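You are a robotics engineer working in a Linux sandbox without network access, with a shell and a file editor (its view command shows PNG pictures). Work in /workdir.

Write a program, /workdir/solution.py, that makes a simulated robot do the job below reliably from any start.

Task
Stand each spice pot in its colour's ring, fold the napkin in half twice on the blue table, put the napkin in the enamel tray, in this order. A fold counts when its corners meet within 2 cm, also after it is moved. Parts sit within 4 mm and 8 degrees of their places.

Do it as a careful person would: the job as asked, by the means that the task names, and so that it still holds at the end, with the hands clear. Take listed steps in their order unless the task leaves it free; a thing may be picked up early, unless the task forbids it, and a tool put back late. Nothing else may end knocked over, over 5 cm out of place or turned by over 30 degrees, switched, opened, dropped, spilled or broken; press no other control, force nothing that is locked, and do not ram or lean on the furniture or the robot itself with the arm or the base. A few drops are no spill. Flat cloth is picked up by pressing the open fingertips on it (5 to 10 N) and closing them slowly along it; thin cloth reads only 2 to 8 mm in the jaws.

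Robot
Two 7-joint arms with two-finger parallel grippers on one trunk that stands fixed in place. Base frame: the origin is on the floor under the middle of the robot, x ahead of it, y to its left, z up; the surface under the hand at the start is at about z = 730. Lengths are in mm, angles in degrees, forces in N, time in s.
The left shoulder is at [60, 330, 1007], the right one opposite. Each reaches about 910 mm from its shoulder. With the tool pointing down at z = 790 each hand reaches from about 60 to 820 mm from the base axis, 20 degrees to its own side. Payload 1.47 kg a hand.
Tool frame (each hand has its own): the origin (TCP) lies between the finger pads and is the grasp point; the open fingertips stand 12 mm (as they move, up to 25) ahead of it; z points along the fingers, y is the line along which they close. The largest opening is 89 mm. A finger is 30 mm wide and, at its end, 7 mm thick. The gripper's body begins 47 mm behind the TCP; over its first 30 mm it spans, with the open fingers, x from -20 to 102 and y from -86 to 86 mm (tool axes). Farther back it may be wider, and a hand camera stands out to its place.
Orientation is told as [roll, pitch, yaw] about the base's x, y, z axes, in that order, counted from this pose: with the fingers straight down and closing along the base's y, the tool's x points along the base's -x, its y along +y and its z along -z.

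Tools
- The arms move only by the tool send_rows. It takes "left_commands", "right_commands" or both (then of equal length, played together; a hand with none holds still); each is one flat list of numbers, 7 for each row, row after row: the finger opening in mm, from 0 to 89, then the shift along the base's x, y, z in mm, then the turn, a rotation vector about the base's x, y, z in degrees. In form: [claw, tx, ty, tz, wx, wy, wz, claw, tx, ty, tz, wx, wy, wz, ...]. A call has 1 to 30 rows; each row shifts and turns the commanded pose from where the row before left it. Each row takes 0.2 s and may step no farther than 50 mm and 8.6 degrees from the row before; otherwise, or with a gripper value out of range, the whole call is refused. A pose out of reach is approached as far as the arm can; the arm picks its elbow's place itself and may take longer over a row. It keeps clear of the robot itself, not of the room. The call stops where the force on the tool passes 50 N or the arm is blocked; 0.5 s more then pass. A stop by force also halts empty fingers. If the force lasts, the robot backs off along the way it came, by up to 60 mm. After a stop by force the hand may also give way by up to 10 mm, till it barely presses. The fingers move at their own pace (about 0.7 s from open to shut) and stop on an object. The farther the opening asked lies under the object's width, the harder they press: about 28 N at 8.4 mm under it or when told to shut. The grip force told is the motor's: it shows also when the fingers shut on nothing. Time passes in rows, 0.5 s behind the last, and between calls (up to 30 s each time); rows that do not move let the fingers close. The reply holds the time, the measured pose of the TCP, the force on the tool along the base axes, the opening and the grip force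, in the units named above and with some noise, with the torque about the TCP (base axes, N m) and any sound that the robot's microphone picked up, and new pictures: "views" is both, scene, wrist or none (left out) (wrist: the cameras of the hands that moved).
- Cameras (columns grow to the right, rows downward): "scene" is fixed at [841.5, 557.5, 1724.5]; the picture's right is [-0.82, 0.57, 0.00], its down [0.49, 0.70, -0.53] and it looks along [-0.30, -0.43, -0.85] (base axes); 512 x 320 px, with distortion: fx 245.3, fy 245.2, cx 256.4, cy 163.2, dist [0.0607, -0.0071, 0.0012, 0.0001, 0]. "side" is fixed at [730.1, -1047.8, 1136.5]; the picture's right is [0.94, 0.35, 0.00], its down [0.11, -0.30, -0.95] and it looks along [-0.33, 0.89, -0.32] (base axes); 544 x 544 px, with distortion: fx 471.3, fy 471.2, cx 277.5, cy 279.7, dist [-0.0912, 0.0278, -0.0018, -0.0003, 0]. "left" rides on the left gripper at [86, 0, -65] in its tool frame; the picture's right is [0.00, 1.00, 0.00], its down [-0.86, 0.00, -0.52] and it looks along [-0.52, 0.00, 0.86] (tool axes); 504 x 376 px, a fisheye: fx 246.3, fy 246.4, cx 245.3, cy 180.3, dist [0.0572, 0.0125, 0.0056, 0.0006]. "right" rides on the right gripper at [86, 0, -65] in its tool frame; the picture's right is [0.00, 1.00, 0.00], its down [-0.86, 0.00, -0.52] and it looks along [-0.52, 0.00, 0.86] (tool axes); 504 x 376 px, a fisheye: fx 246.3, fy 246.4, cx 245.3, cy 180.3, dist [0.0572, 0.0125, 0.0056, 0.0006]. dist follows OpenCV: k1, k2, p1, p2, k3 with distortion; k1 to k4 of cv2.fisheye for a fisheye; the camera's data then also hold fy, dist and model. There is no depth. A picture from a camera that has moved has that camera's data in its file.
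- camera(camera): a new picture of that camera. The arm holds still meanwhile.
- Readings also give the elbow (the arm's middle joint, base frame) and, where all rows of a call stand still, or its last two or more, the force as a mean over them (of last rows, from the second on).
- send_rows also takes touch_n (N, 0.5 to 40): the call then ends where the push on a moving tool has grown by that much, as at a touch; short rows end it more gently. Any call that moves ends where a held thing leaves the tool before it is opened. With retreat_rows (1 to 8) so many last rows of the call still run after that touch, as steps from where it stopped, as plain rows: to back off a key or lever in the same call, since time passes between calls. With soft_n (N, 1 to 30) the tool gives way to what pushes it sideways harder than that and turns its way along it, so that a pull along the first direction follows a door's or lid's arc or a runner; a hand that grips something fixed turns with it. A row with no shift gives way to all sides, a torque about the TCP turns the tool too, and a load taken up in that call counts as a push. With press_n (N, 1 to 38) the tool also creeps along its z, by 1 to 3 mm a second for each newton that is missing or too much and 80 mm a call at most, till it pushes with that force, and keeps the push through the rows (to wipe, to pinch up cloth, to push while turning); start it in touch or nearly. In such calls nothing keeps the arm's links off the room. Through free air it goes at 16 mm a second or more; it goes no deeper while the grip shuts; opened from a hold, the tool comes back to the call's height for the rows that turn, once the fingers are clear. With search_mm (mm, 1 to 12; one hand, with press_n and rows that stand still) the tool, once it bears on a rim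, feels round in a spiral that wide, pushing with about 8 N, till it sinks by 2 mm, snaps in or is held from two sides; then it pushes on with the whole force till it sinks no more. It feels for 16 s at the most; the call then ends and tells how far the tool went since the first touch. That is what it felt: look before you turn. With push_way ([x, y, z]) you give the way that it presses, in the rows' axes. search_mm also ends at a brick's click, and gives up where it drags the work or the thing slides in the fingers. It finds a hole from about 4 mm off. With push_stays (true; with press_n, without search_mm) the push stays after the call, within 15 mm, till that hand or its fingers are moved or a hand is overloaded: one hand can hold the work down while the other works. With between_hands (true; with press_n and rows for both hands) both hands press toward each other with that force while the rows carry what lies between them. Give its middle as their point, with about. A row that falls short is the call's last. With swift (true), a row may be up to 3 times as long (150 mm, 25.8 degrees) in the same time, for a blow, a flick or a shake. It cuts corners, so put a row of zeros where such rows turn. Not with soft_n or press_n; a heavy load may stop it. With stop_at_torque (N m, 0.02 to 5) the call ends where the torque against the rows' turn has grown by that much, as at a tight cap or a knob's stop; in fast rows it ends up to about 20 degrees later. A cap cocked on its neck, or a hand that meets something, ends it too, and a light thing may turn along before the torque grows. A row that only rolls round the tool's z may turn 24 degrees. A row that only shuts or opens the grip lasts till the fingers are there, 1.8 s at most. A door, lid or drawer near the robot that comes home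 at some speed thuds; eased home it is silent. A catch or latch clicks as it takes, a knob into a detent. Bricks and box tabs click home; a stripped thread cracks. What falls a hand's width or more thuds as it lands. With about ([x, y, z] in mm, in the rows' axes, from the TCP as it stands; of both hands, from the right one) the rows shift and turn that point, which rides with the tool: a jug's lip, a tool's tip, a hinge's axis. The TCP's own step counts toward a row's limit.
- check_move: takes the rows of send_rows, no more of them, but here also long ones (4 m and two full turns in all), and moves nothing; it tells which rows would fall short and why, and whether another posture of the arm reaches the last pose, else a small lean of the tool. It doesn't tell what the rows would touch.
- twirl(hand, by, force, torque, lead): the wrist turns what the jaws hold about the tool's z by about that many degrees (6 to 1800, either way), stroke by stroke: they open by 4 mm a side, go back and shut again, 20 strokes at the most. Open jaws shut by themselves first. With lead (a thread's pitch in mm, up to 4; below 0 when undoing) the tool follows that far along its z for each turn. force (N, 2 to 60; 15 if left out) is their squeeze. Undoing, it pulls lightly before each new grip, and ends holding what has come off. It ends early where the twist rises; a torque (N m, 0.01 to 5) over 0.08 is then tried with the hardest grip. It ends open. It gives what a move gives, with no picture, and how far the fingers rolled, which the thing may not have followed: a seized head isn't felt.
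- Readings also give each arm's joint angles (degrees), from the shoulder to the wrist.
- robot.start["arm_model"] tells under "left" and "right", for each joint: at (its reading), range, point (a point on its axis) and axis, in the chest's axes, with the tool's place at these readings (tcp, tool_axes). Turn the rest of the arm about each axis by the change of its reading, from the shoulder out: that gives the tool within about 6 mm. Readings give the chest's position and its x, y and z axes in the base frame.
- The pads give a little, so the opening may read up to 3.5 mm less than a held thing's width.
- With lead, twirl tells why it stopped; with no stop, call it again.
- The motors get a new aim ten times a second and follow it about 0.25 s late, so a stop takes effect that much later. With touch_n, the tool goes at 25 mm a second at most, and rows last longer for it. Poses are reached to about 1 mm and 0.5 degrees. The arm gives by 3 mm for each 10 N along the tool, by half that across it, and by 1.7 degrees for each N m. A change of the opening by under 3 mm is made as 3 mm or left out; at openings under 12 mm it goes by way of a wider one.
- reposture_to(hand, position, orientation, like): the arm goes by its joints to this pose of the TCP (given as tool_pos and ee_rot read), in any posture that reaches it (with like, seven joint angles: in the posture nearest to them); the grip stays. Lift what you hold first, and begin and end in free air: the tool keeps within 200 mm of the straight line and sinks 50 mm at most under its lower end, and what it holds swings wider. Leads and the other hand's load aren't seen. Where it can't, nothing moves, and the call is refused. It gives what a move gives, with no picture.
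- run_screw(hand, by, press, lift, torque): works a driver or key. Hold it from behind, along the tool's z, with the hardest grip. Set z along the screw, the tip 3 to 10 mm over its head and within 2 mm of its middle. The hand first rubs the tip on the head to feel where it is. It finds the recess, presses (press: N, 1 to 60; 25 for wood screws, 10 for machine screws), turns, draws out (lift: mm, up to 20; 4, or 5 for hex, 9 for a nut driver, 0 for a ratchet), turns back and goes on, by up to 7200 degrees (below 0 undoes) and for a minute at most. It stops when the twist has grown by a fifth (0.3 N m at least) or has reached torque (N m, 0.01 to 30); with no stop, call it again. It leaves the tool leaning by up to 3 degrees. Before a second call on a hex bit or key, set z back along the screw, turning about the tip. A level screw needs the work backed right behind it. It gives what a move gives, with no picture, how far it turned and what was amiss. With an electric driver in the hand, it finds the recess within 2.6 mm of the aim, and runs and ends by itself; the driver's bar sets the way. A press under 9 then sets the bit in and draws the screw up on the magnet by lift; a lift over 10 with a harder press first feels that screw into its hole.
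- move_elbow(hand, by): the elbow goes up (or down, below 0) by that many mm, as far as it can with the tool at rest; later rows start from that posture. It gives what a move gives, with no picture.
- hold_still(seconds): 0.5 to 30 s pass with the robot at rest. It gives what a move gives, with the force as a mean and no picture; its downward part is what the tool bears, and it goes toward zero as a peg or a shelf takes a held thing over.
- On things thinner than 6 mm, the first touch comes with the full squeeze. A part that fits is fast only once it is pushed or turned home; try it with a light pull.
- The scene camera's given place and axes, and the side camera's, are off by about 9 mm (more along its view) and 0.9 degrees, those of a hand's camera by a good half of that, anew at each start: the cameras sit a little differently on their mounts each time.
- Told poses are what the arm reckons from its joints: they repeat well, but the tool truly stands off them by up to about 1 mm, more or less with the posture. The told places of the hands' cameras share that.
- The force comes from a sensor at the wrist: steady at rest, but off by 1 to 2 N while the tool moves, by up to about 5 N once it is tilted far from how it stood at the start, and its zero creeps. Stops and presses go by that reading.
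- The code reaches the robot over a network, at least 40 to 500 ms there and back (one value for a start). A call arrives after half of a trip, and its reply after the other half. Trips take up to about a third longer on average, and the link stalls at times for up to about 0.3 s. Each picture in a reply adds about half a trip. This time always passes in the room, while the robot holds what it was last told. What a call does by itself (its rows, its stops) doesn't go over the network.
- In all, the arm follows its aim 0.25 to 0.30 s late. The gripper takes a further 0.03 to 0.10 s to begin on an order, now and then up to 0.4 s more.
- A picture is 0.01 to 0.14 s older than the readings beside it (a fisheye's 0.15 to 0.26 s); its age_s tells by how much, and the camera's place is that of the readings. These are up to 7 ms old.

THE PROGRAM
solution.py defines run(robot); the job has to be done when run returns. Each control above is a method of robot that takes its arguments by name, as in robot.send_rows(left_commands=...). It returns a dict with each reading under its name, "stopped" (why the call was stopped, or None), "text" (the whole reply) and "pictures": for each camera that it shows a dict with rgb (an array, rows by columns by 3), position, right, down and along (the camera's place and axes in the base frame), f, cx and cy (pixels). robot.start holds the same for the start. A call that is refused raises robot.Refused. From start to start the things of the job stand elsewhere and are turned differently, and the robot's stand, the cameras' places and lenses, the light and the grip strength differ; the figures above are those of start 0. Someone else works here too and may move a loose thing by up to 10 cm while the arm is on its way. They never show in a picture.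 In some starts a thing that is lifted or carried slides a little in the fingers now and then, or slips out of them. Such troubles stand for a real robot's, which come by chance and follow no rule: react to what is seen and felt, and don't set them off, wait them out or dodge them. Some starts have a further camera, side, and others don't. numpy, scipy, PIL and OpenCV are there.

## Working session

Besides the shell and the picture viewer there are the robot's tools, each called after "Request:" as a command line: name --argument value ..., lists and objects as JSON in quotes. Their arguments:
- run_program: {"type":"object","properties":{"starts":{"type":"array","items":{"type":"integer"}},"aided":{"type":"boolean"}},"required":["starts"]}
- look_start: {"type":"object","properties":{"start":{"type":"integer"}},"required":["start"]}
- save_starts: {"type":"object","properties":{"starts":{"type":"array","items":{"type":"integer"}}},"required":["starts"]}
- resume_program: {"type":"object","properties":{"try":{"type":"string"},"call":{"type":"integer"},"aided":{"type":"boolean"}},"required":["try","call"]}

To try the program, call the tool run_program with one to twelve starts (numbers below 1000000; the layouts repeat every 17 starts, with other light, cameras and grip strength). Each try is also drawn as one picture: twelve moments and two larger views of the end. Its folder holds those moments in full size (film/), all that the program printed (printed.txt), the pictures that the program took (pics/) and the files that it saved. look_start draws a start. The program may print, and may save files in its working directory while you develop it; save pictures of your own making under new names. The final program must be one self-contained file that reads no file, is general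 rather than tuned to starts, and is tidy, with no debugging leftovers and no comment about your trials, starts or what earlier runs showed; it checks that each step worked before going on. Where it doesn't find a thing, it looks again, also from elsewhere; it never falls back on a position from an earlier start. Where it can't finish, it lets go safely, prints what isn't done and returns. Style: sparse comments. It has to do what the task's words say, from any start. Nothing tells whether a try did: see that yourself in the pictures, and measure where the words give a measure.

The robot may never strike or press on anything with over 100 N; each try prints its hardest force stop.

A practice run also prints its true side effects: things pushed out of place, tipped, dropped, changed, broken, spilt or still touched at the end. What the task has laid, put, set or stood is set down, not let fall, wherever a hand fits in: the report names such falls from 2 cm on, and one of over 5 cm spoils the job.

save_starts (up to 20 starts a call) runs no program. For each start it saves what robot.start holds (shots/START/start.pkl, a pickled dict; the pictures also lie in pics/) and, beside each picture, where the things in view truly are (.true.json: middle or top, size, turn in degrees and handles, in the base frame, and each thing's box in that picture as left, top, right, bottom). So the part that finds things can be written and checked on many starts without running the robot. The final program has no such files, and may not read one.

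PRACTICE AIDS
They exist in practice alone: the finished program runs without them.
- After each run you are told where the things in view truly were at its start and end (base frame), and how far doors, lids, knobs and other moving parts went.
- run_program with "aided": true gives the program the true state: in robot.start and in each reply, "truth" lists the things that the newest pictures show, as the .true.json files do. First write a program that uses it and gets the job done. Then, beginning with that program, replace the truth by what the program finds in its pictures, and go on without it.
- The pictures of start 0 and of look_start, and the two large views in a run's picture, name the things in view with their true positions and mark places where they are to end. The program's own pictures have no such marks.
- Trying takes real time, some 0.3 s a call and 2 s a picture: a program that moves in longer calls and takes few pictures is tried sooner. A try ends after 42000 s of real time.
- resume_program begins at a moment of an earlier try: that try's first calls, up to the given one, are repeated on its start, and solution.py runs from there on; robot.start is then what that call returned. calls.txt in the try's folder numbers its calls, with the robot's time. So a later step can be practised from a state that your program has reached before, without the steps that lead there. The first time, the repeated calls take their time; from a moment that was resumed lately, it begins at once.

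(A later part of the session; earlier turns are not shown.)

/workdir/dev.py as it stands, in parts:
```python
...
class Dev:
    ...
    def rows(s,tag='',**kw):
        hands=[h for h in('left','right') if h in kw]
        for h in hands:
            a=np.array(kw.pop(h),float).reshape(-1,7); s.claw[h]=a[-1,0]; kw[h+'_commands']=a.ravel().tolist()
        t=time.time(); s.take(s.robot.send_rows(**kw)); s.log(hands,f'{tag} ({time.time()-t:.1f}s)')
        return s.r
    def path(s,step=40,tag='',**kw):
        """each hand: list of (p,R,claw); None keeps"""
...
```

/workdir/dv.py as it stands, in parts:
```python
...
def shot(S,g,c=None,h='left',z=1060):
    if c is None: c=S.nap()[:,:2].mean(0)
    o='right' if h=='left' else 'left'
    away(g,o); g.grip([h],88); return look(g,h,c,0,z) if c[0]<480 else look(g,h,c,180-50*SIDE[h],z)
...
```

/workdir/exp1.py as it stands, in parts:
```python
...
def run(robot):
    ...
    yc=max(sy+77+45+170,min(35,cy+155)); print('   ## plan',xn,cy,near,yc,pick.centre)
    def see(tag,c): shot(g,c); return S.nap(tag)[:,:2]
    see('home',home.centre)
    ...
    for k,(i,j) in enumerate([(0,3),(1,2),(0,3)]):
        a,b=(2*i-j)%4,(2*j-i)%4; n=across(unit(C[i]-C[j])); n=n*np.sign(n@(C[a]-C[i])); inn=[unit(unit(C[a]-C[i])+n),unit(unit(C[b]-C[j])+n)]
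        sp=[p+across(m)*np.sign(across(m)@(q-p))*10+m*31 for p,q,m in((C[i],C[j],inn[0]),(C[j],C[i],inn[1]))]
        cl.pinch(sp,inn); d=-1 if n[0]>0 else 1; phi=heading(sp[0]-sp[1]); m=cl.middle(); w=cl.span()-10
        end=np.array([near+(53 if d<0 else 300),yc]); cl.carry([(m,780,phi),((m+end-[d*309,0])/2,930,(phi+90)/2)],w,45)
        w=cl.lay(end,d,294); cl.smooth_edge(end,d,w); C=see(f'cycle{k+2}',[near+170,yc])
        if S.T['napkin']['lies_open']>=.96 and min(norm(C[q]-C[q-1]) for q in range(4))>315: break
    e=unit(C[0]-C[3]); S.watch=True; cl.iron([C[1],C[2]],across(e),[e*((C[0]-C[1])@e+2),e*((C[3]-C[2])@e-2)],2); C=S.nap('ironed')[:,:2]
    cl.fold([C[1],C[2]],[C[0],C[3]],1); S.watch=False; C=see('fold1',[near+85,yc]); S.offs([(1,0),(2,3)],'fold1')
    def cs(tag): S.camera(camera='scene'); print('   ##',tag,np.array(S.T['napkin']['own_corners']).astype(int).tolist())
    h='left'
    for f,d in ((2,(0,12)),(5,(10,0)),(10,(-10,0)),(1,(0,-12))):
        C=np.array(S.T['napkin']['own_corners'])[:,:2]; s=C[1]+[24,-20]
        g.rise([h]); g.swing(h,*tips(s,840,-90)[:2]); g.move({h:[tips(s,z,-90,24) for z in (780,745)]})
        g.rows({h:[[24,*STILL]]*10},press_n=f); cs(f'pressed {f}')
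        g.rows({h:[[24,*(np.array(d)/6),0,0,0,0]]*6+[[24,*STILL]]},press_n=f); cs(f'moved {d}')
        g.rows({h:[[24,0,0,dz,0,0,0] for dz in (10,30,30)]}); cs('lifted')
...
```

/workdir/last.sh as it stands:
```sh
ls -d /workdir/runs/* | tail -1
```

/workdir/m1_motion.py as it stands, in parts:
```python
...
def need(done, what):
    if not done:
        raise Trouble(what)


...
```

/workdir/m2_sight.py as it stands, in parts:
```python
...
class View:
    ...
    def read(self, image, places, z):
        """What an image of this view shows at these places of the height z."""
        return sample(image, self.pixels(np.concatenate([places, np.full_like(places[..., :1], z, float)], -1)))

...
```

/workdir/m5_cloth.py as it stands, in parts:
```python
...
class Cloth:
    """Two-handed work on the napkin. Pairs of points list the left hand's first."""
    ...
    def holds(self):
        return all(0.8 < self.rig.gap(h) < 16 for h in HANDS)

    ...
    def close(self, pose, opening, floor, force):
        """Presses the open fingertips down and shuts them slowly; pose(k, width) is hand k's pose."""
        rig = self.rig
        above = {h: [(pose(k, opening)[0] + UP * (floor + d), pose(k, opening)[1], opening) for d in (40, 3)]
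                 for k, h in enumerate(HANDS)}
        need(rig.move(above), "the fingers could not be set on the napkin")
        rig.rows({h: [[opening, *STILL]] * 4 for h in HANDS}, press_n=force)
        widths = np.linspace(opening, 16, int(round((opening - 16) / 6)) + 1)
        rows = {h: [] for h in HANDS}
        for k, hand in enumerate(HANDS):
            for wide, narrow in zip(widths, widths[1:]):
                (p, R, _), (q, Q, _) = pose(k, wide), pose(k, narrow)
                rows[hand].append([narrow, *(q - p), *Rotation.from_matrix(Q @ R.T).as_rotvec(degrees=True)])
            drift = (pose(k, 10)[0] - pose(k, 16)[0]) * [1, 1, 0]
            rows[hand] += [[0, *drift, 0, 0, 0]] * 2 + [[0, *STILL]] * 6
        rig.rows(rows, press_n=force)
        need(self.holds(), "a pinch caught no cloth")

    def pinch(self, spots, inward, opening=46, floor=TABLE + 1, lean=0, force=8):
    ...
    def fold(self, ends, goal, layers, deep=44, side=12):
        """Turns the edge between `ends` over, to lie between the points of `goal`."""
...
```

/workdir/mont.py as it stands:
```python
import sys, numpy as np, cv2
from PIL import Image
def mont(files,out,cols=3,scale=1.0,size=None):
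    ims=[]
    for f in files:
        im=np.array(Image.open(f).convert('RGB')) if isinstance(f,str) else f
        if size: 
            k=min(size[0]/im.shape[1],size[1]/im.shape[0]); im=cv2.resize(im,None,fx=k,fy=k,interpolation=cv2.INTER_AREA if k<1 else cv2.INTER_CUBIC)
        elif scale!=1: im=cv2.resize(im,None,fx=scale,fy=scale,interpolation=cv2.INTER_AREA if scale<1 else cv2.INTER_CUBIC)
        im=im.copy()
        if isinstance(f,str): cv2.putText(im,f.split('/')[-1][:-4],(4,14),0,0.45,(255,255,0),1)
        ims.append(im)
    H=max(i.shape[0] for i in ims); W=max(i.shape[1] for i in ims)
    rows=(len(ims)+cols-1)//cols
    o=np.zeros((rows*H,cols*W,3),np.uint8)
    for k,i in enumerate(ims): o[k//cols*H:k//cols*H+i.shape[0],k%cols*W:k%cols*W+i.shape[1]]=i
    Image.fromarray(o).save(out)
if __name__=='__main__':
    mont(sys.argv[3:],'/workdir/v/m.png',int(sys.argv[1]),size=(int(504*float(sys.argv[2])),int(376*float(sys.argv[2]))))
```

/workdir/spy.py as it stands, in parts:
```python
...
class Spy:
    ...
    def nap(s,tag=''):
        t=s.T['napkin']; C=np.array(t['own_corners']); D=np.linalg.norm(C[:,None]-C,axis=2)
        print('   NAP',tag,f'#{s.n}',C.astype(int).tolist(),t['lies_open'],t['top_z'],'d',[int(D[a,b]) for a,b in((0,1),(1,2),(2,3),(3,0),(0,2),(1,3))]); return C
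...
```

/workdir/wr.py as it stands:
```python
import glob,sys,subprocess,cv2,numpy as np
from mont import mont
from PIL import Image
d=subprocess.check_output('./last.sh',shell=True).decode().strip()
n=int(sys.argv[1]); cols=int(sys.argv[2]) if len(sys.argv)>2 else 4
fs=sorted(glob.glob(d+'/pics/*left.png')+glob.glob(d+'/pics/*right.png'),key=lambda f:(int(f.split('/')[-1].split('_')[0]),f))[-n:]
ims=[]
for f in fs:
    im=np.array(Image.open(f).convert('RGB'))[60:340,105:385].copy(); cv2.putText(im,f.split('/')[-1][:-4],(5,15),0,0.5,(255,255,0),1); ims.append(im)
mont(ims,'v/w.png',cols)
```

```bash
cd /workdir; tail -12 runs/082_start0/log.txt | cut -c1-220; echo; grep -n "" runs/070_start0/log.txt | sed -n '14,26p' | cut -c1-220; echo; tail -32 runs/082_start4/log.txt | cut -c1-220
```

```text
10 send  2s t25  |l [467 386 768] y90 F[0 0 0] gap23.9 g0
11 send  1s t26  |l [466 385 880] y90 F[0 0 0] gap23.9 g0
12 send  1s t28  |l [467 385 880] y90 F[0 0 0] gap87.8 g0
13 repo  2s t30  |l [ 500  385 1060] y-180 F[0 0 0] gap87.8 g0 q[ -9  -7   2 110   0  77  -7] e330
14 camera {'camera': 'left'}
   NAP pick #14 [[463, 480, 735], [234, 498, 735], [235, 298, 735], [448, 274, 735]] 0.45 784.0 d [229, 200, 214, 206, 291, 309]
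15 repo  2s t32  |l [271 507 895] y-90 F[0 0 0] gap87.8 g0 q[-39 -35  -1 160   0  54  50] e252
16 repo  2s t35  |r [272 283 895] y90 F[0 0 0] gap88.9 g0 q[ 71  39   0  73   0  68 161] e-117
17 send  1s t36  |l [272 477 864] y-90 F[0 0 0] gap41.4 g0 |r [272 311 865] y90 F[0 0 0] gap42.2 g0
18 send  3s t37  |l [272 477 764] y-90 F[0 0 0] gap41.4 g0 |r [270 312 764] y90 F[0 0 0] gap42.2 g0
19 send press_n=9 8s t39  |l [273 478 760] y-90 F[-1  0  8] gap42.6 g1 |r [270 314 759] y90 F[-1  0  7] gap42.9 g2
20 send press_n=9 69s t48  |l [273 478 760] y-90 F[0 0 6] gap0.8 g28 |r [273 315 761] y90 F[0 0 9] gap4.2 g8

14:12 send  1s t28  |l [466 385 881] y90 F[0 0 0] gap87.8 g0
15:13 repo  2s t31  |l [ 500  385 1061] y-180 F[0 0 0] gap87.8 g0 q[-10  -7   3 109   0  78  -7] e330
16:14 camera {'camera': 'left'}
17:   NAP pick #14 [[464, 480, 735], [235, 498, 735], [235, 299, 735], [448, 273, 735]] 0.45 784.0 d [229, 199, 214, 207, 291, 309]
18:15 repo  1s t33  |l [272 507 895] y-90 F[0 0 0] gap87.8 g0 q[-39 -34  -1 160   0  55  51] e253
19:16 repo  2s t36  |r [274 282 895] y90 F[0 0 0] gap88.9 g0 q[ 71  39   0  73   0  68 160] e-117
20:17 send  2s t38  |l [273 477 865] y-90 F[0 0 0] gap41.4 g0 |r [272 314 864] y90 F[0 0 0] gap42.2 g0
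21:18 send  2s t40  |l [272 477 763] y-90 F[0 0 0] gap41.4 g0 |r [272 315 765] y90 F[0 0 1] gap42.2 g0
22:19 send press_n=9 7s t41  |l [273 478 759] y-90 F[-1  0  7] gap42.6 g2 |r [272 314 759] y90 F[-1 -4  9] gap42.9 g1
23:20 send press_n=9 50s t49  |l [274 478 760] y-90 F[1 1 6] gap3.0 g5 |r [274 316 760] y90 F[ 0 -1 10] gap6.1 g4
24:21 send  10s t50  |l [274 477 837] y-90 F[0 0 0] gap1.9 g28 |r [274 313 833] y90 F[0 0 0] gap2.3 g28
25:22 send  14s t53  |l [ 305  364 1085] y-90 F[ 0 -1  0] gap1.9 g28 |r [ 305  152 1085] y90 F[0 1 0] gap2.3 g28
26:23 send  7s t55  |l [ 230  211 1080] y-90 F[0 0 0] gap1.9 g28 |r [ 230    0 1081] y90 F[0 1 0] gap2.3 g28

79 send  1s t181  |r [571 -50 881] y90 F[0 0 0] gap42.3 g0
80 repo  3s t184  |r [ 330 -400 1000] y90 F[0 0 0] gap42.3 g0 q[-15 -40   0 146   0  74  75] e-291
81 send  1s t186  |l [570 273 881] y-90 F[0 0 0] gap41.7 g0
82 send  1s t188  |l [571 273 881] y-90 F[0 0 0] gap87.9 g0
83 repo  2s t190  |l [ 570  111 1060] y180 F[0 0 0] gap87.9 g0 q[22 15  2 82  0 82 23] e281
84 camera {'camera': 'left'}
   NAP cycle3 #84 [[274, 288, 731], [607, 275, 731], [602, -62, 734], [276, -49, 731]] 1.0 740.0 d [333, 337, 326, 337, 479, 463]
85 repo  2s t193  |l [586 291 895] y-91 F[0 0 0] gap87.9 g0 q[  6  15  -2 110   1  55  93] e319
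86 repo  3s t196  |r [581 -80 896] y89 F[0 0 0] gap42.3 g0 q[ 25  24   1  97   0  59 117] e-258
87 send  2s t199  |l [586 261 865] y-91 F[0 0 0] gap23.5 g0 |r [582 -46 865] y89 F[0 0 0] gap24.4 g0
      W [[274, 288, 731], [607, 275, 731], [602, -62, 734], [276, -49, 731]]
88 send  3s t201  |l [587 261 762] y-91 F[0 0 0] gap23.5 g0 |r [581 -48 762] y89 F[0 0 0] gap24.4 g0
      W [[274, 288, 731], [607, 275, 731], [602, -62, 734], [276, -49, 731]]
89 send press_n=12 8s t203  |l [589 261 756] y-91 F[-3  1 13] gap24.4 g1 |r [583 -47 756] y89 F[-2 -1 12] gap24.9 g0
      W [[274, 288, 731], [611, 274, 730], [606, -60, 730], [276, -49, 731]]
90 send press_n=12 19s t207  |l [589 275 756] y-91 F[ 0 -3 11] gap24.1 g1 |r [585 -36 756] y89 F[ 0 -3 13] gap24.9 g1
      W [[271, 292, 731], [611, 289, 730], [608, -49, 730], [281, -47, 731]]
91 send  6s t209  |l [586 278 837] y-91 F[0 0 0] gap23.5 g0 |r [581 -35 836] y89 F[0 0 0] gap24.4 g0
      W [[271, 292, 731], [608, 289, 731], [607, -48, 734], [281, -47, 731]]
   NAP ironed #91 [[271, 292, 731], [608, 289, 731], [607, -48, 734], [281, -47, 731]] 1.0 744.0 d [337, 337, 326, 339, 478, 468]
92 send  2s t210  |l [586 278 880] y-91 F[0 0 0] gap23.5 g0 |r [581 -36 880] y89 F[0 0 0] gap24.4 g0
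      W [[271, 292, 731], [608, 289, 731], [607, -48, 734], [281, -47, 731]]
93 send  2s t212  |l [591 277 863] y-90 F[0 0 0] gap54.9 g0 |r [591 -36 863] y90 F[0 0 0] gap55.2 g0
      W [[271, 292, 731], [608, 289, 731], [607, -48, 734], [281, -47, 731]]
94 send  2s t213  |l [593 277 758] y-90 F[0 0 0] gap54.9 g0 |r [590 -36 758] y90 F[0 0 0] gap55.7 g0
      W [[271, 292, 731], [608, 289, 731], [607, -48, 734], [281, -47, 731]]
95 send press_n=9 13s t215  |l [594 277 752] y-90 F[-2  1 11] gap56.0 g3 |r [591 -35 752] y90 F[-2 -1  9] gap56.3 g3
      W [[271, 292, 731], [610, 289, 733], [610, -47, 733], [281, -47, 731]]
96 send press_n=9 21s t219  |l [571 276 756] y-90 F[ 2 -1  9] gap7.3 g4 |r [570 -34 755] y90 F[1 1 9] gap2.5 g9
      W [[275, 295, 731], [568, 275, 742], [569, -42, 732], [282, -44, 731]]
97 send  9s t221 stopped in row 3 (left hand): the held thing left the tool;  |l [528 278 801] y-90 F[0 0 0] gap0.0 g16 |r [529 -37 801] y90 F[0 0 0] gap2.5 g9
      W [[279, 296, 731], [614, 258, 740], [529, -44, 778], [280, -44, 731]]
```

```bash
cd /workdir && grep -B3 "left the tool" runs/079*/log.txt runs/07[78]*/log.txt | grep -v camera | cut -c6-190 | head -50; echo; grep -B3 -A1 "left the tool" runs/070_start7/log.txt runs/074_start7/log.txt runs/069*/log.txt | cut -c6-230
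```

```text
079_start201/log.txt-   ## between 0.99 1.0
079_start201/log.txt-97 send  1s t158  |r [ 786 -590  777] y160 F[0 0 0] gap30.0 g21
079_start201/log.txt:98 send  2s t159 stopped in row 3 (right hand): the held thing left the tool; |r [ 787 -590  893] y160 F[0 1 0] gap20.5 g0

079_start201/log.txt-   ## between 0.81 1.9
079_start201/log.txt-143 send  1s t229  |r [ 460 -598  776] y116 F[1 0 0] gap30.0 g23
079_start201/log.txt-144 send  2s t230  |r [ 461 -598  890] y116 F[ 0  0 -1] gap30.0 g23
079_start201/log.txt:145 send  4s t234 stopped in row 12 (right hand): the held thing left the tool |r [ 452 -358  889] y-155 F[0 0 0] gap19.8 g0

079_start203/log.txt-   ## between 0.87 1.5
079_start203/log.txt-132 send  2s t202  |r [ 549 -566  776] y124 F[ 0 -1  0] gap29.7 g23
079_start203/log.txt:133 send  2s t203 stopped in row 3 (right hand): the held thing left the tool; |r [ 549 -566  891] y124 F[ 0 -1  0] gap20.5 g0

079_start207/log.txt-   ## between 0.93 1.0
079_start207/log.txt-63 send  2s t101  |r [ 767 -523  776] y165 F[0 0 0] gap30.0 g22
079_start207/log.txt-64 send  2s t103  |r [ 767 -523  889] y165 F[0 0 0] gap30.0 g22
079_start207/log.txt:65 send  4s t107 stopped in row 15 (right hand): the held thing left the tool |r [ 459 -197  889] y147 F[0 0 0] gap20.4 g0

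070_start7/log.txt-      W [[275, 346, 731], [615, 343, 731], [620, 9, 731], [285, 9, 731]]
070_start7/log.txt-76 send press_n=9 15s t158  |l [577 329 756] y-89 F[2 0 8] gap7.6 g5 |r [582  21 757] y91 F[ 1 -1  9] gap7.6 g4
070_start7/log.txt-      W [[279, 349, 731], [579, 338, 732], [584, 12, 730], [286, 10, 731]]
070_start7/log.txt:77 send  7s t159 stopped in row 3 (left hand): the held thing left the tool;  |l [534 331 802] y-89 F[0 0 0] gap0.0 g22 |r [541  20 801] y91 F[-1  0  0] gap2.0 g27
070_start7/log.txt-      W [[280, 349, 731], [610, 316, 733], [541, 16, 775], [284, 10, 731]]

074_start7/log.txt-      W [[275, 346, 731], [615, 342, 731], [620, 9, 731], [285, 9, 731]]
074_start7/log.txt-6 send press_n=9 13s t159  |l [577 330 756] y-89 F[2 0 8] gap7.2 g4 |r [583  23 757] y91 F[1 0 9] gap7.2 g4
074_start7/log.txt-      W [[279, 349, 731], [579, 338, 732], [586, 12, 731], [286, 10, 731]]
074_start7/log.txt:7 send  5s t161 stopped in row 3 (left hand): the held thing left the tool;  |l [535 330 803] y-89 F[0 0 0] gap0.0 g23 |r [541  20 802] y91 F[-1  0  0] gap2.0 g28
074_start7/log.txt-      W [[282, 350, 731], [613, 309, 732], [540, 14, 775], [283, 10, 731]]
```

```bash
cd /workdir && grep -h -A3 -E "press_n=9 .*gap[0-9]\.[0-9] " runs/07[0-4]*/log.txt | grep -vE "NAP|--" | cut -c1-190 | head -90
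```

```text
20 send press_n=9 50s t49  |l [274 478 760] y-90 F[1 1 6] gap3.0 g5 |r [274 316 760] y90 F[ 0 -1 10] gap6.1 g4
21 send  10s t50  |l [274 477 837] y-90 F[0 0 0] gap1.9 g28 |r [274 313 833] y90 F[0 0 0] gap2.3 g28
22 send  14s t53  |l [ 305  364 1085] y-90 F[ 0 -1  0] gap1.9 g28 |r [ 305  152 1085] y90 F[0 1 0] gap2.3 g28
23 send  7s t55  |l [ 230  211 1080] y-90 F[0 0 0] gap1.9 g28 |r [ 230    0 1081] y90 F[0 1 0] gap2.3 g28
76 send press_n=9 15s t158  |l [548 276 756] y-90 F[2 0 9] gap6.1 g4 |r [548 -34 756] y90 F[2 0 8] gap6.5 g5
      W [[253, 302, 731], [550, 285, 731], [551, -42, 730], [252, -39, 731]]
77 send  8s t159  |l [506 278 803] y-90 F[0 0 0] gap1.9 g28 |r [506 -34 801] y90 F[0 0 0] gap1.9 g28
      W [[253, 302, 731], [506, 278, 777], [506, -42, 775], [252, -39, 731]]
101 send press_n=9 21s t209  |l [402 249 756] y-180 F[-1  2 10] gap4.6 g17 |r [261 253 756] y0 F[0 2 9] gap4.2 g11
      W [[250, 253, 731], [255, 252, 761], [252, -38, 739], [250, -32, 731]]
102 send  11s t210  |l [400 214 806] y180 F[0 0 0] gap4.6 g17 |r [259 210 801] y-0 F[ 0  0 -1] gap2.7 g8
      W [[248, 210, 776], [253, 209, 806], [253, -48, 738], [252, -42, 731]]
129 send press_n=9 29s t264  |l [403  87 756] y-180 F[-1  2  8] gap1.9 g10 |r [264  90 757] y0 F[0 2 8] gap5.3 g18
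      W [[245, -46, 737], [250, -47, 737], [250, -48, 737], [249, -41, 731]]
130 send  53s t270  |l [402 328 764] y-180 F[0 0 1] gap1.9 g11 |r [263 325 763] y0 F[ 0 -1  4] gap4.2 g28
      W [[250, 191, 739], [256, 190, 739], [251, 181, 740], [253, 181, 735]]
20 send press_n=9 28s t44  |l [376 484 761] y-91 F[ 0  0 10] gap9.2 g20 |r [373 321 760] y89 F[0 0 9] gap3.2 g20
21 send  9s t46  |l [373 483 835] y-90 F[0 0 0] gap2.3 g7 |r [372 316 832] y90 F[-1  0  0] gap3.2 g20
22 send  17s t49  |l [ 406  368 1086] y-90 F[0 0 0] gap2.3 g7 |r [ 406  158 1084] y90 F[-1  0  0] gap3.6 g20
23 send  14s t52  |l [ 316  144 1081] y-90 F[0 0 0] gap2.3 g7 |r [ 315  -67 1082] y90 F[0 0 0] gap3.6 g20
66 send press_n=9 16s t147  |l [628 194 756] y-88 F[1 0 9] gap6.5 g6 |r [ 639 -116  756] y92 F[ 2 -1  8] gap4.9 g5
      W [[332, 207, 731], [630, 192, 731], [637, -130, 731], [343, -133, 731]]
67 send  12s t149  |l [587 194 802] y-88 F[0 0 0] gap2.0 g20 |r [ 596 -117  802] y92 F[0 0 0] gap2.0 g20
      W [[332, 207, 731], [587, 191, 777], [596, -130, 778], [343, -133, 731]]
91 send press_n=9 23s t203  |l [487 163 756] y-178 F[-1  2 10] gap4.0 g20 |r [344 161 756] y2 F[0 2 9] gap10.8 g20
      W [[332, 163, 733], [334, 165, 746], [331, -125, 740], [342, -126, 732]]
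92 send  13s t205  |l [483 128 805] y-178 F[0 0 0] gap4.0 g20 |r [341 119 802] y2 F[0 0 0] gap7.2 g18
      W [[328, 121, 772], [330, 121, 792], [331, -126, 740], [342, -126, 732]]
119 send press_n=9 3s t264  |l [488   2 755] y-178 F[0 4 8] gap0.0 g16 |r [348   0 755] y2 F[-3  2 10] gap0.0 g16
      W [[343, -204, 742], [345, -211, 735], [336, -197, 731], [352, -189, 731]]
20 send press_n=9 53s t46  |l [323 477 760] y-90 F[1 0 8] gap1.5 g7 |r [323 315 760] y90 F[0 0 9] gap3.0 g28
21 send  8s t48  |l [322 476 836] y-90 F[0 0 0] gap1.5 g7 |r [322 312 832] y90 F[0 0 0] gap3.0 g28
22 send  16s t51  |l [ 355  363 1085] y-90 F[0 0 0] gap1.5 g7 |r [ 354  150 1084] y90 F[0 0 0] gap3.0 g28
23 send  14s t53  |l [ 265  142 1081] y-90 F[0 0 0] gap1.5 g7 |r [ 265  -71 1082] y90 F[0 0 0] gap3.0 g27
106 send press_n=9 13s t229  |l [574 190 756] y-91 F[ 2  0 10] gap7.0 g5 |r [ 568 -119  756] y89 F[2 0 9] gap2.2 g8
      W [[277, 210, 731], [577, 196, 731], [567, -131, 730], [303, -111, 731]]
107 send  7s t230  |l [533 193 799] y-91 F[0 0 0] gap1.9 g28 |r [ 529 -118  798] y90 F[0 0 0] gap2.2 g8
      W [[277, 210, 731], [533, 192, 774], [529, -130, 773], [303, -111, 731]]
131 send press_n=9 20s t282  |l [455 192 754] y-172 F[-2  5 10] gap0.0 g21 |r [316 178 756] y8 F[-1  2  9] gap3.0 g10
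      W [[280, 183, 734], [333, 181, 760], [338, -115, 737], [303, -100, 731]]
20 send press_n=9 24s t45  |l [274 451 760] y-90 F[0 0 6] gap1.6 g7 |r [274 290 760] y90 F[ 1  0 10] gap2.4 g21
21 send  9s t46  |l [273 450 837] y-90 F[0 0 0] gap1.6 g7 |r [274 286 832] y90 F[0 0 0] gap2.4 g21
22 send  17s t50  |l [ 306  336 1085] y-90 F[0 0 0] gap1.6 g7 |r [ 305  126 1084] y90 F[0 0 0] gap2.4 g21
23 send  13s t52  |l [ 231  106 1082] y-90 F[0 0 0] gap1.6 g7 |r [ 231 -105 1080] y90 F[0 0 0] gap2.4 g21
66 send press_n=9 16s t143  |l [542 159 756] y-89 F[1 0 9] gap6.4 g5 |r [ 549 -151  756] y91 F[2 0 9] gap2.4 g8
      W [[244, 167, 731], [544, 169, 732], [548, -160, 732], [275, -173, 731]]
67 send  10s t145  |l [500 161 803] y-89 F[0 0 0] gap2.0 g21 |r [ 509 -152  804] y91 F[0 0 0] gap2.4 g8
      W [[244, 167, 731], [501, 160, 779], [509, -160, 780], [275, -173, 731]]
20 send press_n=9 25s t52  |l [275 478 760] y-90 F[0 0 6] gap2.0 g26 |r [275 316 760] y90 F[0 1 8] gap2.8 g26
21 send  8s t53  |l [274 477 837] y-90 F[0 0 0] gap2.0 g25 |r [275 313 832] y90 F[ 0  0 -1] gap2.8 g26
22 send  17s t56  |l [ 307  365 1084] y-90 F[0 0 0] gap2.0 g26 |r [ 306  152 1084] y90 F[0 0 0] gap2.8 g26
23 send  12s t59  |l [ 230  203 1082] y-90 F[0 0 0] gap2.0 g26 |r [ 231  -10 1082] y90 F[0 0 0] gap2.8 g26
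76 send press_n=9 17s t177  |l [543 263 756] y-89 F[ 2  1 10] gap5.6 g5 |r [548 -43 756] y91 F[2 0 9] gap7.3 g5
      W [[245, 276, 731], [545, 271, 730], [545, -51, 750], [254, -60, 731]]
77 send  11s t179  |l [499 263 803] y-89 F[0 0 0] gap2.0 g26 |r [507 -44 803] y91 F[0 0 0] gap2.0 g26
      W [[245, 276, 731], [511, 252, 775], [507, -51, 799], [254, -60, 731]]
101 send press_n=9 23s t239  |l [401 232 756] y-178 F[1 1 6] gap3.1 g26 |r [259 233 756] y2 F[0 2 8] gap12.0 g25
      W [[242, 236, 732], [258, 238, 758], [210, -41, 731], [252, -56, 732]]
102 send  14s t241  |l [394 200 804] y-178 F[0 0 0] gap3.1 g25 |r [252 192 800] y2 F[0 0 0] gap11.2 g24
      W [[237, 197, 770], [251, 197, 802], [209, -42, 731], [252, -57, 732]]
130 send press_n=9 26s t299  |l [394  77 757] y-178 F[ 0  2 10] gap0.0 g21 |r [252  75 756] y2 F[-1  1  9] gap2.8 g8
      W [[223, -14, 756], [230, -69, 733], [208, -46, 731], [259, -63, 732]]
20 send press_n=9 53s t49  |l [321 477 760] y-89 F[-2 -1 12] gap1.6 g9 |r [324 316 761] y91 F[0 1 8] gap3.2 g28
21 send  7s t50  |l [322 476 836] y-90 F[0 0 0] gap1.6 g8 |r [322 313 831] y90 F[0 0 0] gap3.2 g28
22 send  14s t53  |l [ 354  362 1086] y-90 F[0 0 0] gap1.6 g9 |r [ 354  151 1085] y90 F[0 0 0] gap3.2 g28
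23 send  9s t55  |l [ 265  264 1081] y-90 F[0 0 0] gap1.6 g8 |r [ 266   54 1082] y90 F[0 0 0] gap3.2 g28
76 send press_n=9 15s t158  |l [577 329 756] y-89 F[2 0 8] gap7.6 g5 |r [582  21 757] y91 F[ 1 -1  9] gap7.6 g4
      W [[279, 349, 731], [579, 338, 732], [584, 12, 730], [286, 10, 731]]
77 send  7s t159 stopped in row 3 (left hand): the held thing left the tool;  |l [534 331 802] y-89 F[0 0 0] gap0.0 g22 |r [541  20 801] y91 F[-1  0  0] gap2.0 g27
      W [[280, 349, 731], [610, 316, 733], [541, 16, 775], [284, 10, 731]]
6 send press_n=9 16s t178  |l [542 263 756] y-88 F[ 1  1 10] gap6.7 g6 |r [549 -44 756] y91 F[2 0 9] gap8.7 g26
      W [[244, 276, 731], [545, 271, 730], [553, -59, 742], [254, -60, 731]]
7 send  11s t181  |l [499 263 803] y-89 F[0 0 0] gap2.0 g26 |r [508 -45 804] y92 F[0 0 0] gap8.1 g25
      W [[244, 276, 731], [512, 253, 774], [512, -61, 791], [254, -60, 731]]
34 send press_n=9 24s t246  |l [390 240 756] y-176 F[-1  2  7] gap3.6 g26 |r [247 235 756] y4 F[-1  1  9] gap3.6 g8
      W [[235, 232, 732], [241, 235, 763], [249, -57, 731], [251, -51, 731]]
35 send  12s t247  |l [389 206 807] y-176 F[0 0 0] gap3.6 g26 |r [248 191 802] y4 F[0 0 0] gap2.8 g6
      W [[236, 190, 778], [242, 191, 809], [249, -62, 731], [252, -56, 731]]
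6 send press_n=9 14s t148  |l [628 193 755] y-88 F[1 0 9] gap6.5 g4 |r [ 638 -117  756] y92 F[ 1 -1 10] gap5.2 g5
      W [[332, 207, 731], [630, 193, 732], [639, -131, 733], [343, -133, 731]]
7 send  7s t150  |l [587 195 802] y-88 F[0 0 0] gap2.0 g20 |r [ 596 -117  802] y92 F[0 0 0] gap2.0 g20
      W [[332, 207, 731], [587, 191, 779], [596, -130, 779], [343, -133, 731]]
34 send press_n=9 23s t213  |l [479 170 756] y-176 F[0 2 9] gap5.2 g3 |r [338 165 756] y3 F[-1  1  8] gap6.5 g13
      W [[324, 165, 732], [328, 165, 735], [326, -126, 735], [339, -127, 731]]
35 send  14s t215  |l [476 134 806] y-177 F[0 0 0] gap5.2 g3 |r [335 123 803] y4 F[0 0 0] gap4.0 g20
      W [[322, 123, 779], [325, 123, 782], [326, -126, 735], [339, -127, 731]]
6 send press_n=9 13s t144  |l [542 159 756] y-89 F[1 0 9] gap2.4 g8 |r [ 550 -152  756] y91 F[2 0 9] gap2.4 g6
      W [[243, 168, 731], [541, 169, 731], [549, -160, 733], [270, -173, 731]]
7 send  7s t146  |l [500 161 803] y-89 F[ 0 -2  0] gap2.4 g8 |r [ 508 -152  803] y92 F[0 1 0] gap2.4 g6
      W [[243, 168, 731], [501, 171, 779], [508, -160, 781], [270, -173, 731]]
```

```bash
cd /workdir && cat > solution.py <<'E'
import sys; sys.path.insert(0,'/workdir')
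from spy import *
def run(robot):
    S=Spy(robot); g=Rig(S); cl=Cloth(g); g.claw={h:0 for h in HANDS}
    def cs(tag): print('   ##',tag,np.array(S.T['napkin']['own_corners']).astype(int).tolist())
    g.rows({h:[[0,*STILL]]*5 for h in HANDS},views='both'); cs('wait')
    for dz in (2,2,3,5,10,20,20):
        g.rows({h:[[0,-dz/2,0,dz,0,0,0]]+[[0,*STILL]]*2 for h in HANDS},views='both'); cs(dz)
E
echo
```

```text
(no output)
```

Request:
resume_program --try "082_start4" --call 96 --aided true

```text
start 4: the program ran to its end; ended at 237 s after 8 calls; force stops 0; side effects: napkin is still touched; picture: runs/083_start4/film.png
truly, at the start (base frame, mm): spice stand middle [520.0, -180.0, 743.0], turned -102.0 degrees; salt pot middle [390.0, -400.0, 758.0], turned -60.0 degrees; pepper pot middle [666.0, -608.0, 758.0], turned 136.0 degrees; chilli pot middle [706.0, -662.0, 758.0], turned -178.0 degrees; turmeric pot middle [277.0, -411.0, 758.0], turned 178.0 degrees; coriander pot middle [477.0, -438.0, 758.0], turned -130.0 degrees; cumin pot middle [597.0, -519.0, 758.0], turned 158.0 degrees; ginger pot middle [571.0, -632.0, 758.0], turned -41.0 degrees; cloves pot middle [288.0, -592.0, 758.0], turned 51.0 degrees; napkin middle [491.0, 373.0, 749.0], its own corners [[404.0, 459.0, 735.0], [394.0, 251.0, 735.0], [563.0, 262.0, 735.0], [578.0, 482.0, 735.0]], 39% lying open; blue table top [640.0, -55.0, 730.0], turned -90.0 degrees; linen tray top [493.0, 372.0, 734.0], turned -86.0 degrees; yellow t-shirt middle [730.0, -47.0, 763.0], its own corners (two of the hem, then the upper outer ends) [[677.0, -126.0, 732.0], [657.0, 49.0, 735.0], [725.0, 20.0, 731.0], [733.0, -69.0, 731.0]], the middle of its top edge [747.0, 17.0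, 732.0], 18% lying open; folded teal t-shirt middle [778.0, -362.0, 761.0], turned -89.0 degrees; folded teal t-shirt middle [789.0, -369.0, 740.0], turned -91.0 degrees; enamel tray middle [493.0, 372.0, 742.0], turned -86.0 degrees
truly, at the end (base frame, mm): spice stand middle [520.0, -180.0, 743.0], turned -102.0 degrees; salt pot middle [390.0, -400.0, 758.0], turned -60.0 degrees; pepper pot middle [666.0, -608.0, 758.0], turned 136.0 degrees; chilli pot middle [706.0, -662.0, 758.0], turned -178.0 degrees; turmeric pot middle [277.0, -411.0, 758.0], turned 178.0 degrees; coriander pot middle [477.0, -438.0, 758.0], turned -130.0 degrees; cumin pot middle [597.0, -519.0, 758.0], turned 158.0 degrees; ginger pot middle [571.0, -632.0, 758.0], turned -41.0 degrees; cloves pot middle [288.0, -592.0, 758.0], turned 51.0 degrees; napkin middle [439.0, 115.0, 742.0], its own corners [[278.0, 296.0, 731.0], [536.0, 276.0, 799.0], [534.0, -43.0, 786.0], [280.0, -44.0, 731.0]], 82% lying open; blue table top [640.0, -55.0, 730.0], turned -90.0 degrees; linen tray top [350.0, 432.0, 734.0], turned -180.0 degrees; yellow t-shirt middle [730.0, -47.0, 763.0], its own corners (two of the hem, then the upper outer ends) [[677.0, -126.0, 732.0], [657.0, 50.0, 735.0], [725.0, 20.0, 731.0], [733.0, -69.0, 731.0]], the middle of its top edge [747.0, 17.0, 732.0], 18% lying open; enamel tray middle [350.0, 432.0, 742.0], turned -180.0 degrees; folded teal t-shirt middle [778.0, -362.0, 761.0], turned -89.0 degrees; folded teal t-shirt middle [789.0, -369.0, 740.0], turned -91.0 degrees
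truly, parts that move: door lever turns from 0 (shut) to 40 (open) degrees: -0 at the start, -0 to -0 on the way, -0 at the end
```

```bash
cd /workdir && d=$(./last.sh); cat $d/log.txt | cut -c1-200; ls $d/pics; python3 wr.py 16 4
```

```text
1 send  13s t221  |l [571 276 756] y-90 F[ 2 -1  9] gap7.3 g4 |r [570 -34 756] y90 F[1 1 9] gap2.5 g9
   ## wait [[275, 295, 731], [568, 275, 742], [569, -42, 732], [282, -44, 731]]
2 send  12s t223  |l [570 276 756] y-90 F[ 2 -1  6] gap7.3 g4 |r [568 -35 756] y90 F[2 1 6] gap2.5 g10
   ## 2 [[275, 295, 731], [566, 275, 742], [567, -42, 732], [282, -44, 731]]
3 send  13s t225  |l [568 276 756] y-90 F[ 1 -1  4] gap6.7 g3 |r [566 -35 756] y90 F[1 1 4] gap2.5 g9
   ## 2 [[275, 296, 731], [564, 275, 742], [565, -42, 732], [282, -44, 731]]
4 send  13s t228  |l [564 277 756] y-90 F[0 0 0] gap1.7 g20 |r [562 -36 756] y90 F[0 0 1] gap2.5 g9
   ## 3 [[276, 296, 731], [564, 276, 743], [561, -44, 732], [281, -44, 731]]
5 send  13s t230  |l [561 277 761] y-90 F[0 0 0] gap1.7 g20 |r [560 -36 760] y90 F[0 0 0] gap2.5 g9
   ## 5 [[277, 296, 731], [561, 276, 749], [559, -44, 737], [281, -44, 731]]
6 send  12s t232  |l [556 276 771] y-90 F[0 0 0] gap1.7 g20 |r [554 -36 770] y90 F[0 0 0] gap2.5 g9
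   ## 10 [[278, 296, 731], [556, 276, 759], [553, -43, 746], [281, -44, 731]]
7 send  12s t234  |l [546 277 792] y-90 F[0 0 0] gap1.7 g20 |r [544 -36 790] y90 F[0 0 0] gap2.5 g9
   ## 20 [[278, 296, 731], [546, 277, 779], [544, -44, 767], [281, -44, 731]]
8 send  13s t236  |l [536 277 812] y-90 F[0 0 0] gap1.7 g20 |r [534 -36 810] y90 F[0 0 0] gap2.5 g8
   ## 20 [[278, 296, 731], [536, 276, 799], [534, -43, 787], [280, -44, 731]]
124_scene.json
124_scene.png
125_left.json
125_left.png
125_right.json
125_right.png
125_scene.json
125_scene.png
126_left.json
126_left.png
126_right.json
126_right.png
126_scene.json
126_scene.png
127_left.json
127_left.png
127_right.json
127_right.png
127_scene.json
127_scene.png
128_left.json
128_left.png
128_right.json
128_right.png
128_scene.json
128_scene.png
129_left.json
129_left.png
129_right.json
129_right.png
129_scene.json
129_scene.png
130_left.json
130_left.png
130_right.json
130_right.png
130_scene.json
130_scene.png
131_left.json
131_left.png
131_right.json
131_right.png
131_scene.json
131_scene.png
132_left.json
132_left.png
132_right.json
132_right.png
132_scene.json
132_scene.png
```

View /workdir/v/w.png

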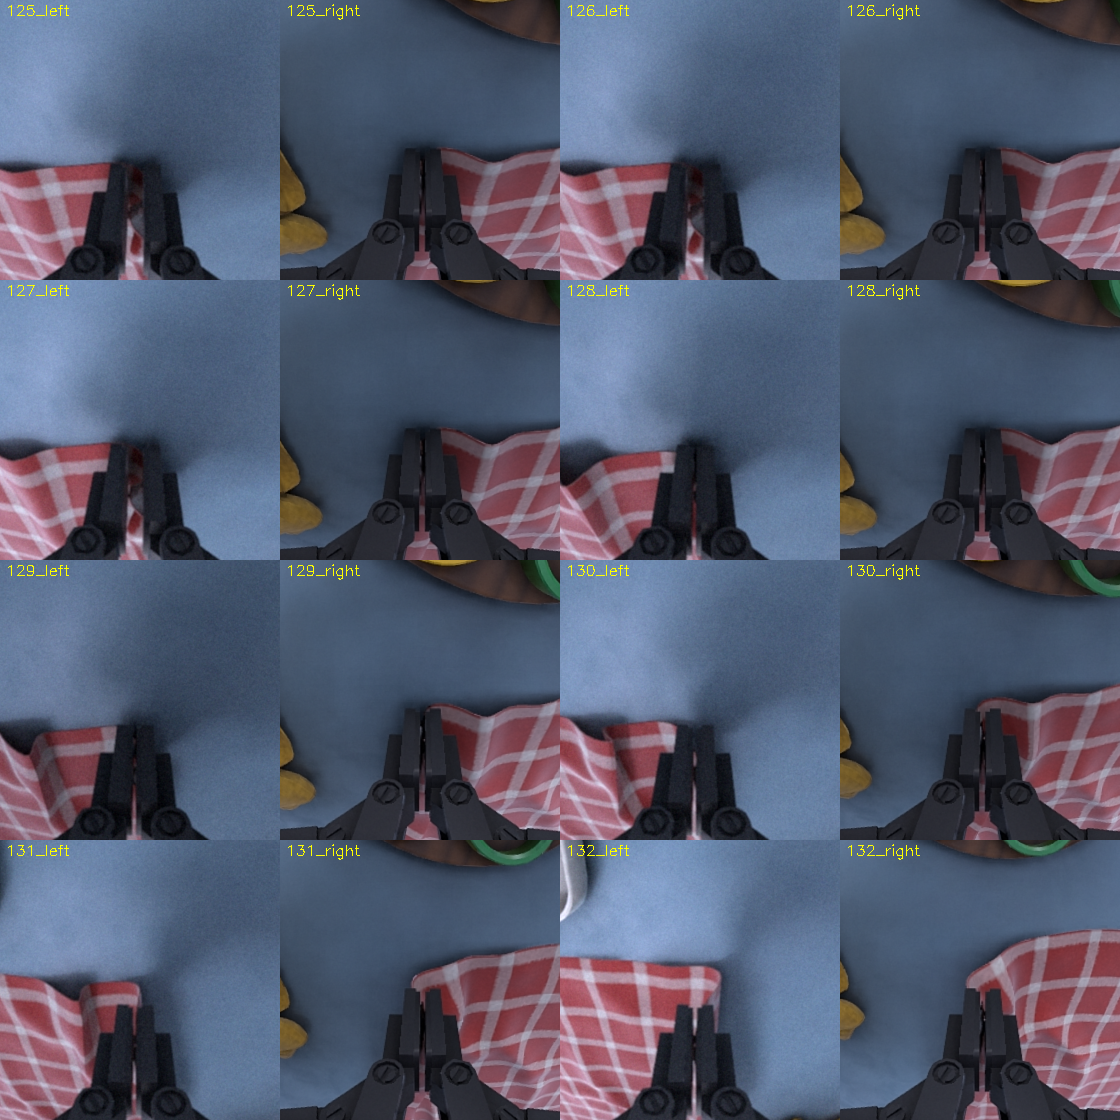

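```bash
cd /workdir && python3 - <<'E'
s=open('m5_cloth.py').read()
s=s.replace("""        rig.rows(rows, press_n=force)
        need(self.holds(), "a pinch caught no cloth")""","""        rig.rows(rows, press_n=force)
        rig.rows({h: [[0, 0, 0, 1.8, 0, 0, 0]] * 4 + [[0, *STILL]] * 3 for h in HANDS})  # the fingers jam while they bear
        need(self.holds(), "a pinch caught no cloth")""").replace("0.8 < self.rig.gap(h) < 16","0.5 < self.rig.gap(h) < 16")
open('m5_cloth.py','w').write(s)
src=open('exp1.py').read().split('\n')
i=[k for k,l in enumerate(src) if "cl.fold([C[1],C[2]]" in l][0]
head=src[:3]+["    S=Spy(robot); g=Rig(S); cl=Cloth(g); S.camera(camera='scene'); C=S.nap()[:,:2]; near=250; yc=110; S.watch=True","    def see(tag,c): shot(g,c); return S.nap(tag)[:,:2]"]
open('solution.py','w').write('\n'.join(head+src[i:]))
E
head -8 solution.py | cut -c1-150
```

```text
import sys; sys.path.insert(0,'/workdir')
from spy import *
def run(robot):
    S=Spy(robot); g=Rig(S); cl=Cloth(g); S.camera(camera='scene'); C=S.nap()[:,:2]; near=250; yc=110; S.watch=True
    def see(tag,c): shot(g,c); return S.nap(tag)[:,:2]
    cl.fold([C[1],C[2]],[C[0],C[3]],1); S.watch=False; C=see('fold1',[near+85,yc]); S.offs([(1,0),(2,3)],'fold1')
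    def cs(tag): S.camera(camera='scene'); print('   ##',tag,np.array(S.T['napkin']['own_corners']).astype(int).tolist())
    h='left'
```

Request:
resume_program --try "082_start4" --call 91 --aided true

```text
start 4: the program ran to its end; ended at 355 s after 85 calls; force stops 1, the hardest at 63 N; side effects: none; picture: runs/084_start4/film.png
truly, at the start (base frame, mm): spice stand middle [520.0, -180.0, 743.0], turned -102.0 degrees; salt pot middle [390.0, -400.0, 758.0], turned -60.0 degrees; pepper pot middle [666.0, -608.0, 758.0], turned 136.0 degrees; chilli pot middle [706.0, -662.0, 758.0], turned -178.0 degrees; turmeric pot middle [277.0, -411.0, 758.0], turned 178.0 degrees; coriander pot middle [477.0, -438.0, 758.0], turned -130.0 degrees; cumin pot middle [597.0, -519.0, 758.0], turned 158.0 degrees; ginger pot middle [571.0, -632.0, 758.0], turned -41.0 degrees; cloves pot middle [288.0, -592.0, 758.0], turned 51.0 degrees; napkin middle [491.0, 373.0, 749.0], its own corners [[404.0, 459.0, 735.0], [394.0, 251.0, 735.0], [563.0, 262.0, 735.0], [578.0, 482.0, 735.0]], 39% lying open; blue table top [640.0, -55.0, 730.0], turned -90.0 degrees; linen tray top [493.0, 372.0, 734.0], turned -86.0 degrees; yellow t-shirt middle [730.0, -47.0, 763.0], its own corners (two of the hem, then the upper outer ends) [[677.0, -126.0, 732.0], [657.0, 49.0, 735.0], [725.0, 20.0, 731.0], [733.0, -69.0, 731.0]], the middle of its top edge [747.0, 17.0, 732.0], 18% lying open; folded teal t-shirt middle [778.0, -362.0, 761.0], turned -89.0 degrees; folded teal t-shirt middle [789.0, -369.0, 740.0], turned -91.0 degrees; enamel tray middle [493.0, 372.0, 742.0], turned -86.0 degrees
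truly, at the end (base frame, mm): spice stand middle [520.0, -180.0, 743.0], turned -102.0 degrees; salt pot middle [390.0, -400.0, 758.0], turned -60.0 degrees; pepper pot middle [666.0, -608.0, 758.0], turned 136.0 degrees; chilli pot middle [706.0, -662.0, 758.0], turned -178.0 degrees; turmeric pot middle [277.0, -411.0, 758.0], turned 178.0 degrees; coriander pot middle [477.0, -438.0, 758.0], turned -130.0 degrees; cumin pot middle [597.0, -519.0, 758.0], turned 158.0 degrees; ginger pot middle [571.0, -632.0, 758.0], turned -41.0 degrees; cloves pot middle [288.0, -592.0, 758.0], turned 51.0 degrees; napkin middle [338.0, 133.0, 733.0], its own corners [[244.0, 296.0, 731.0], [250.0, 292.0, 740.0], [262.0, -33.0, 740.0], [280.0, -34.0, 731.0]], 51% lying open; blue table top [640.0, -55.0, 730.0], turned -90.0 degrees; linen tray top [350.0, 432.0, 734.0], turned -180.0 degrees; yellow t-shirt middle [730.0, -47.0, 763.0], its own corners (two of the hem, then the upper outer ends) [[677.0, -126.0, 732.0], [657.0, 50.0, 735.0], [725.0, 20.0, 731.0], [733.0, -69.0, 731.0]], the middle of its top edge [747.0, 17.0, 732.0], 18% lying open
truly, parts that move: door lever turns from 0 (shut) to 40 (open) degrees: -0 at the start, -0 to -0 on the way, -0 at the end
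```

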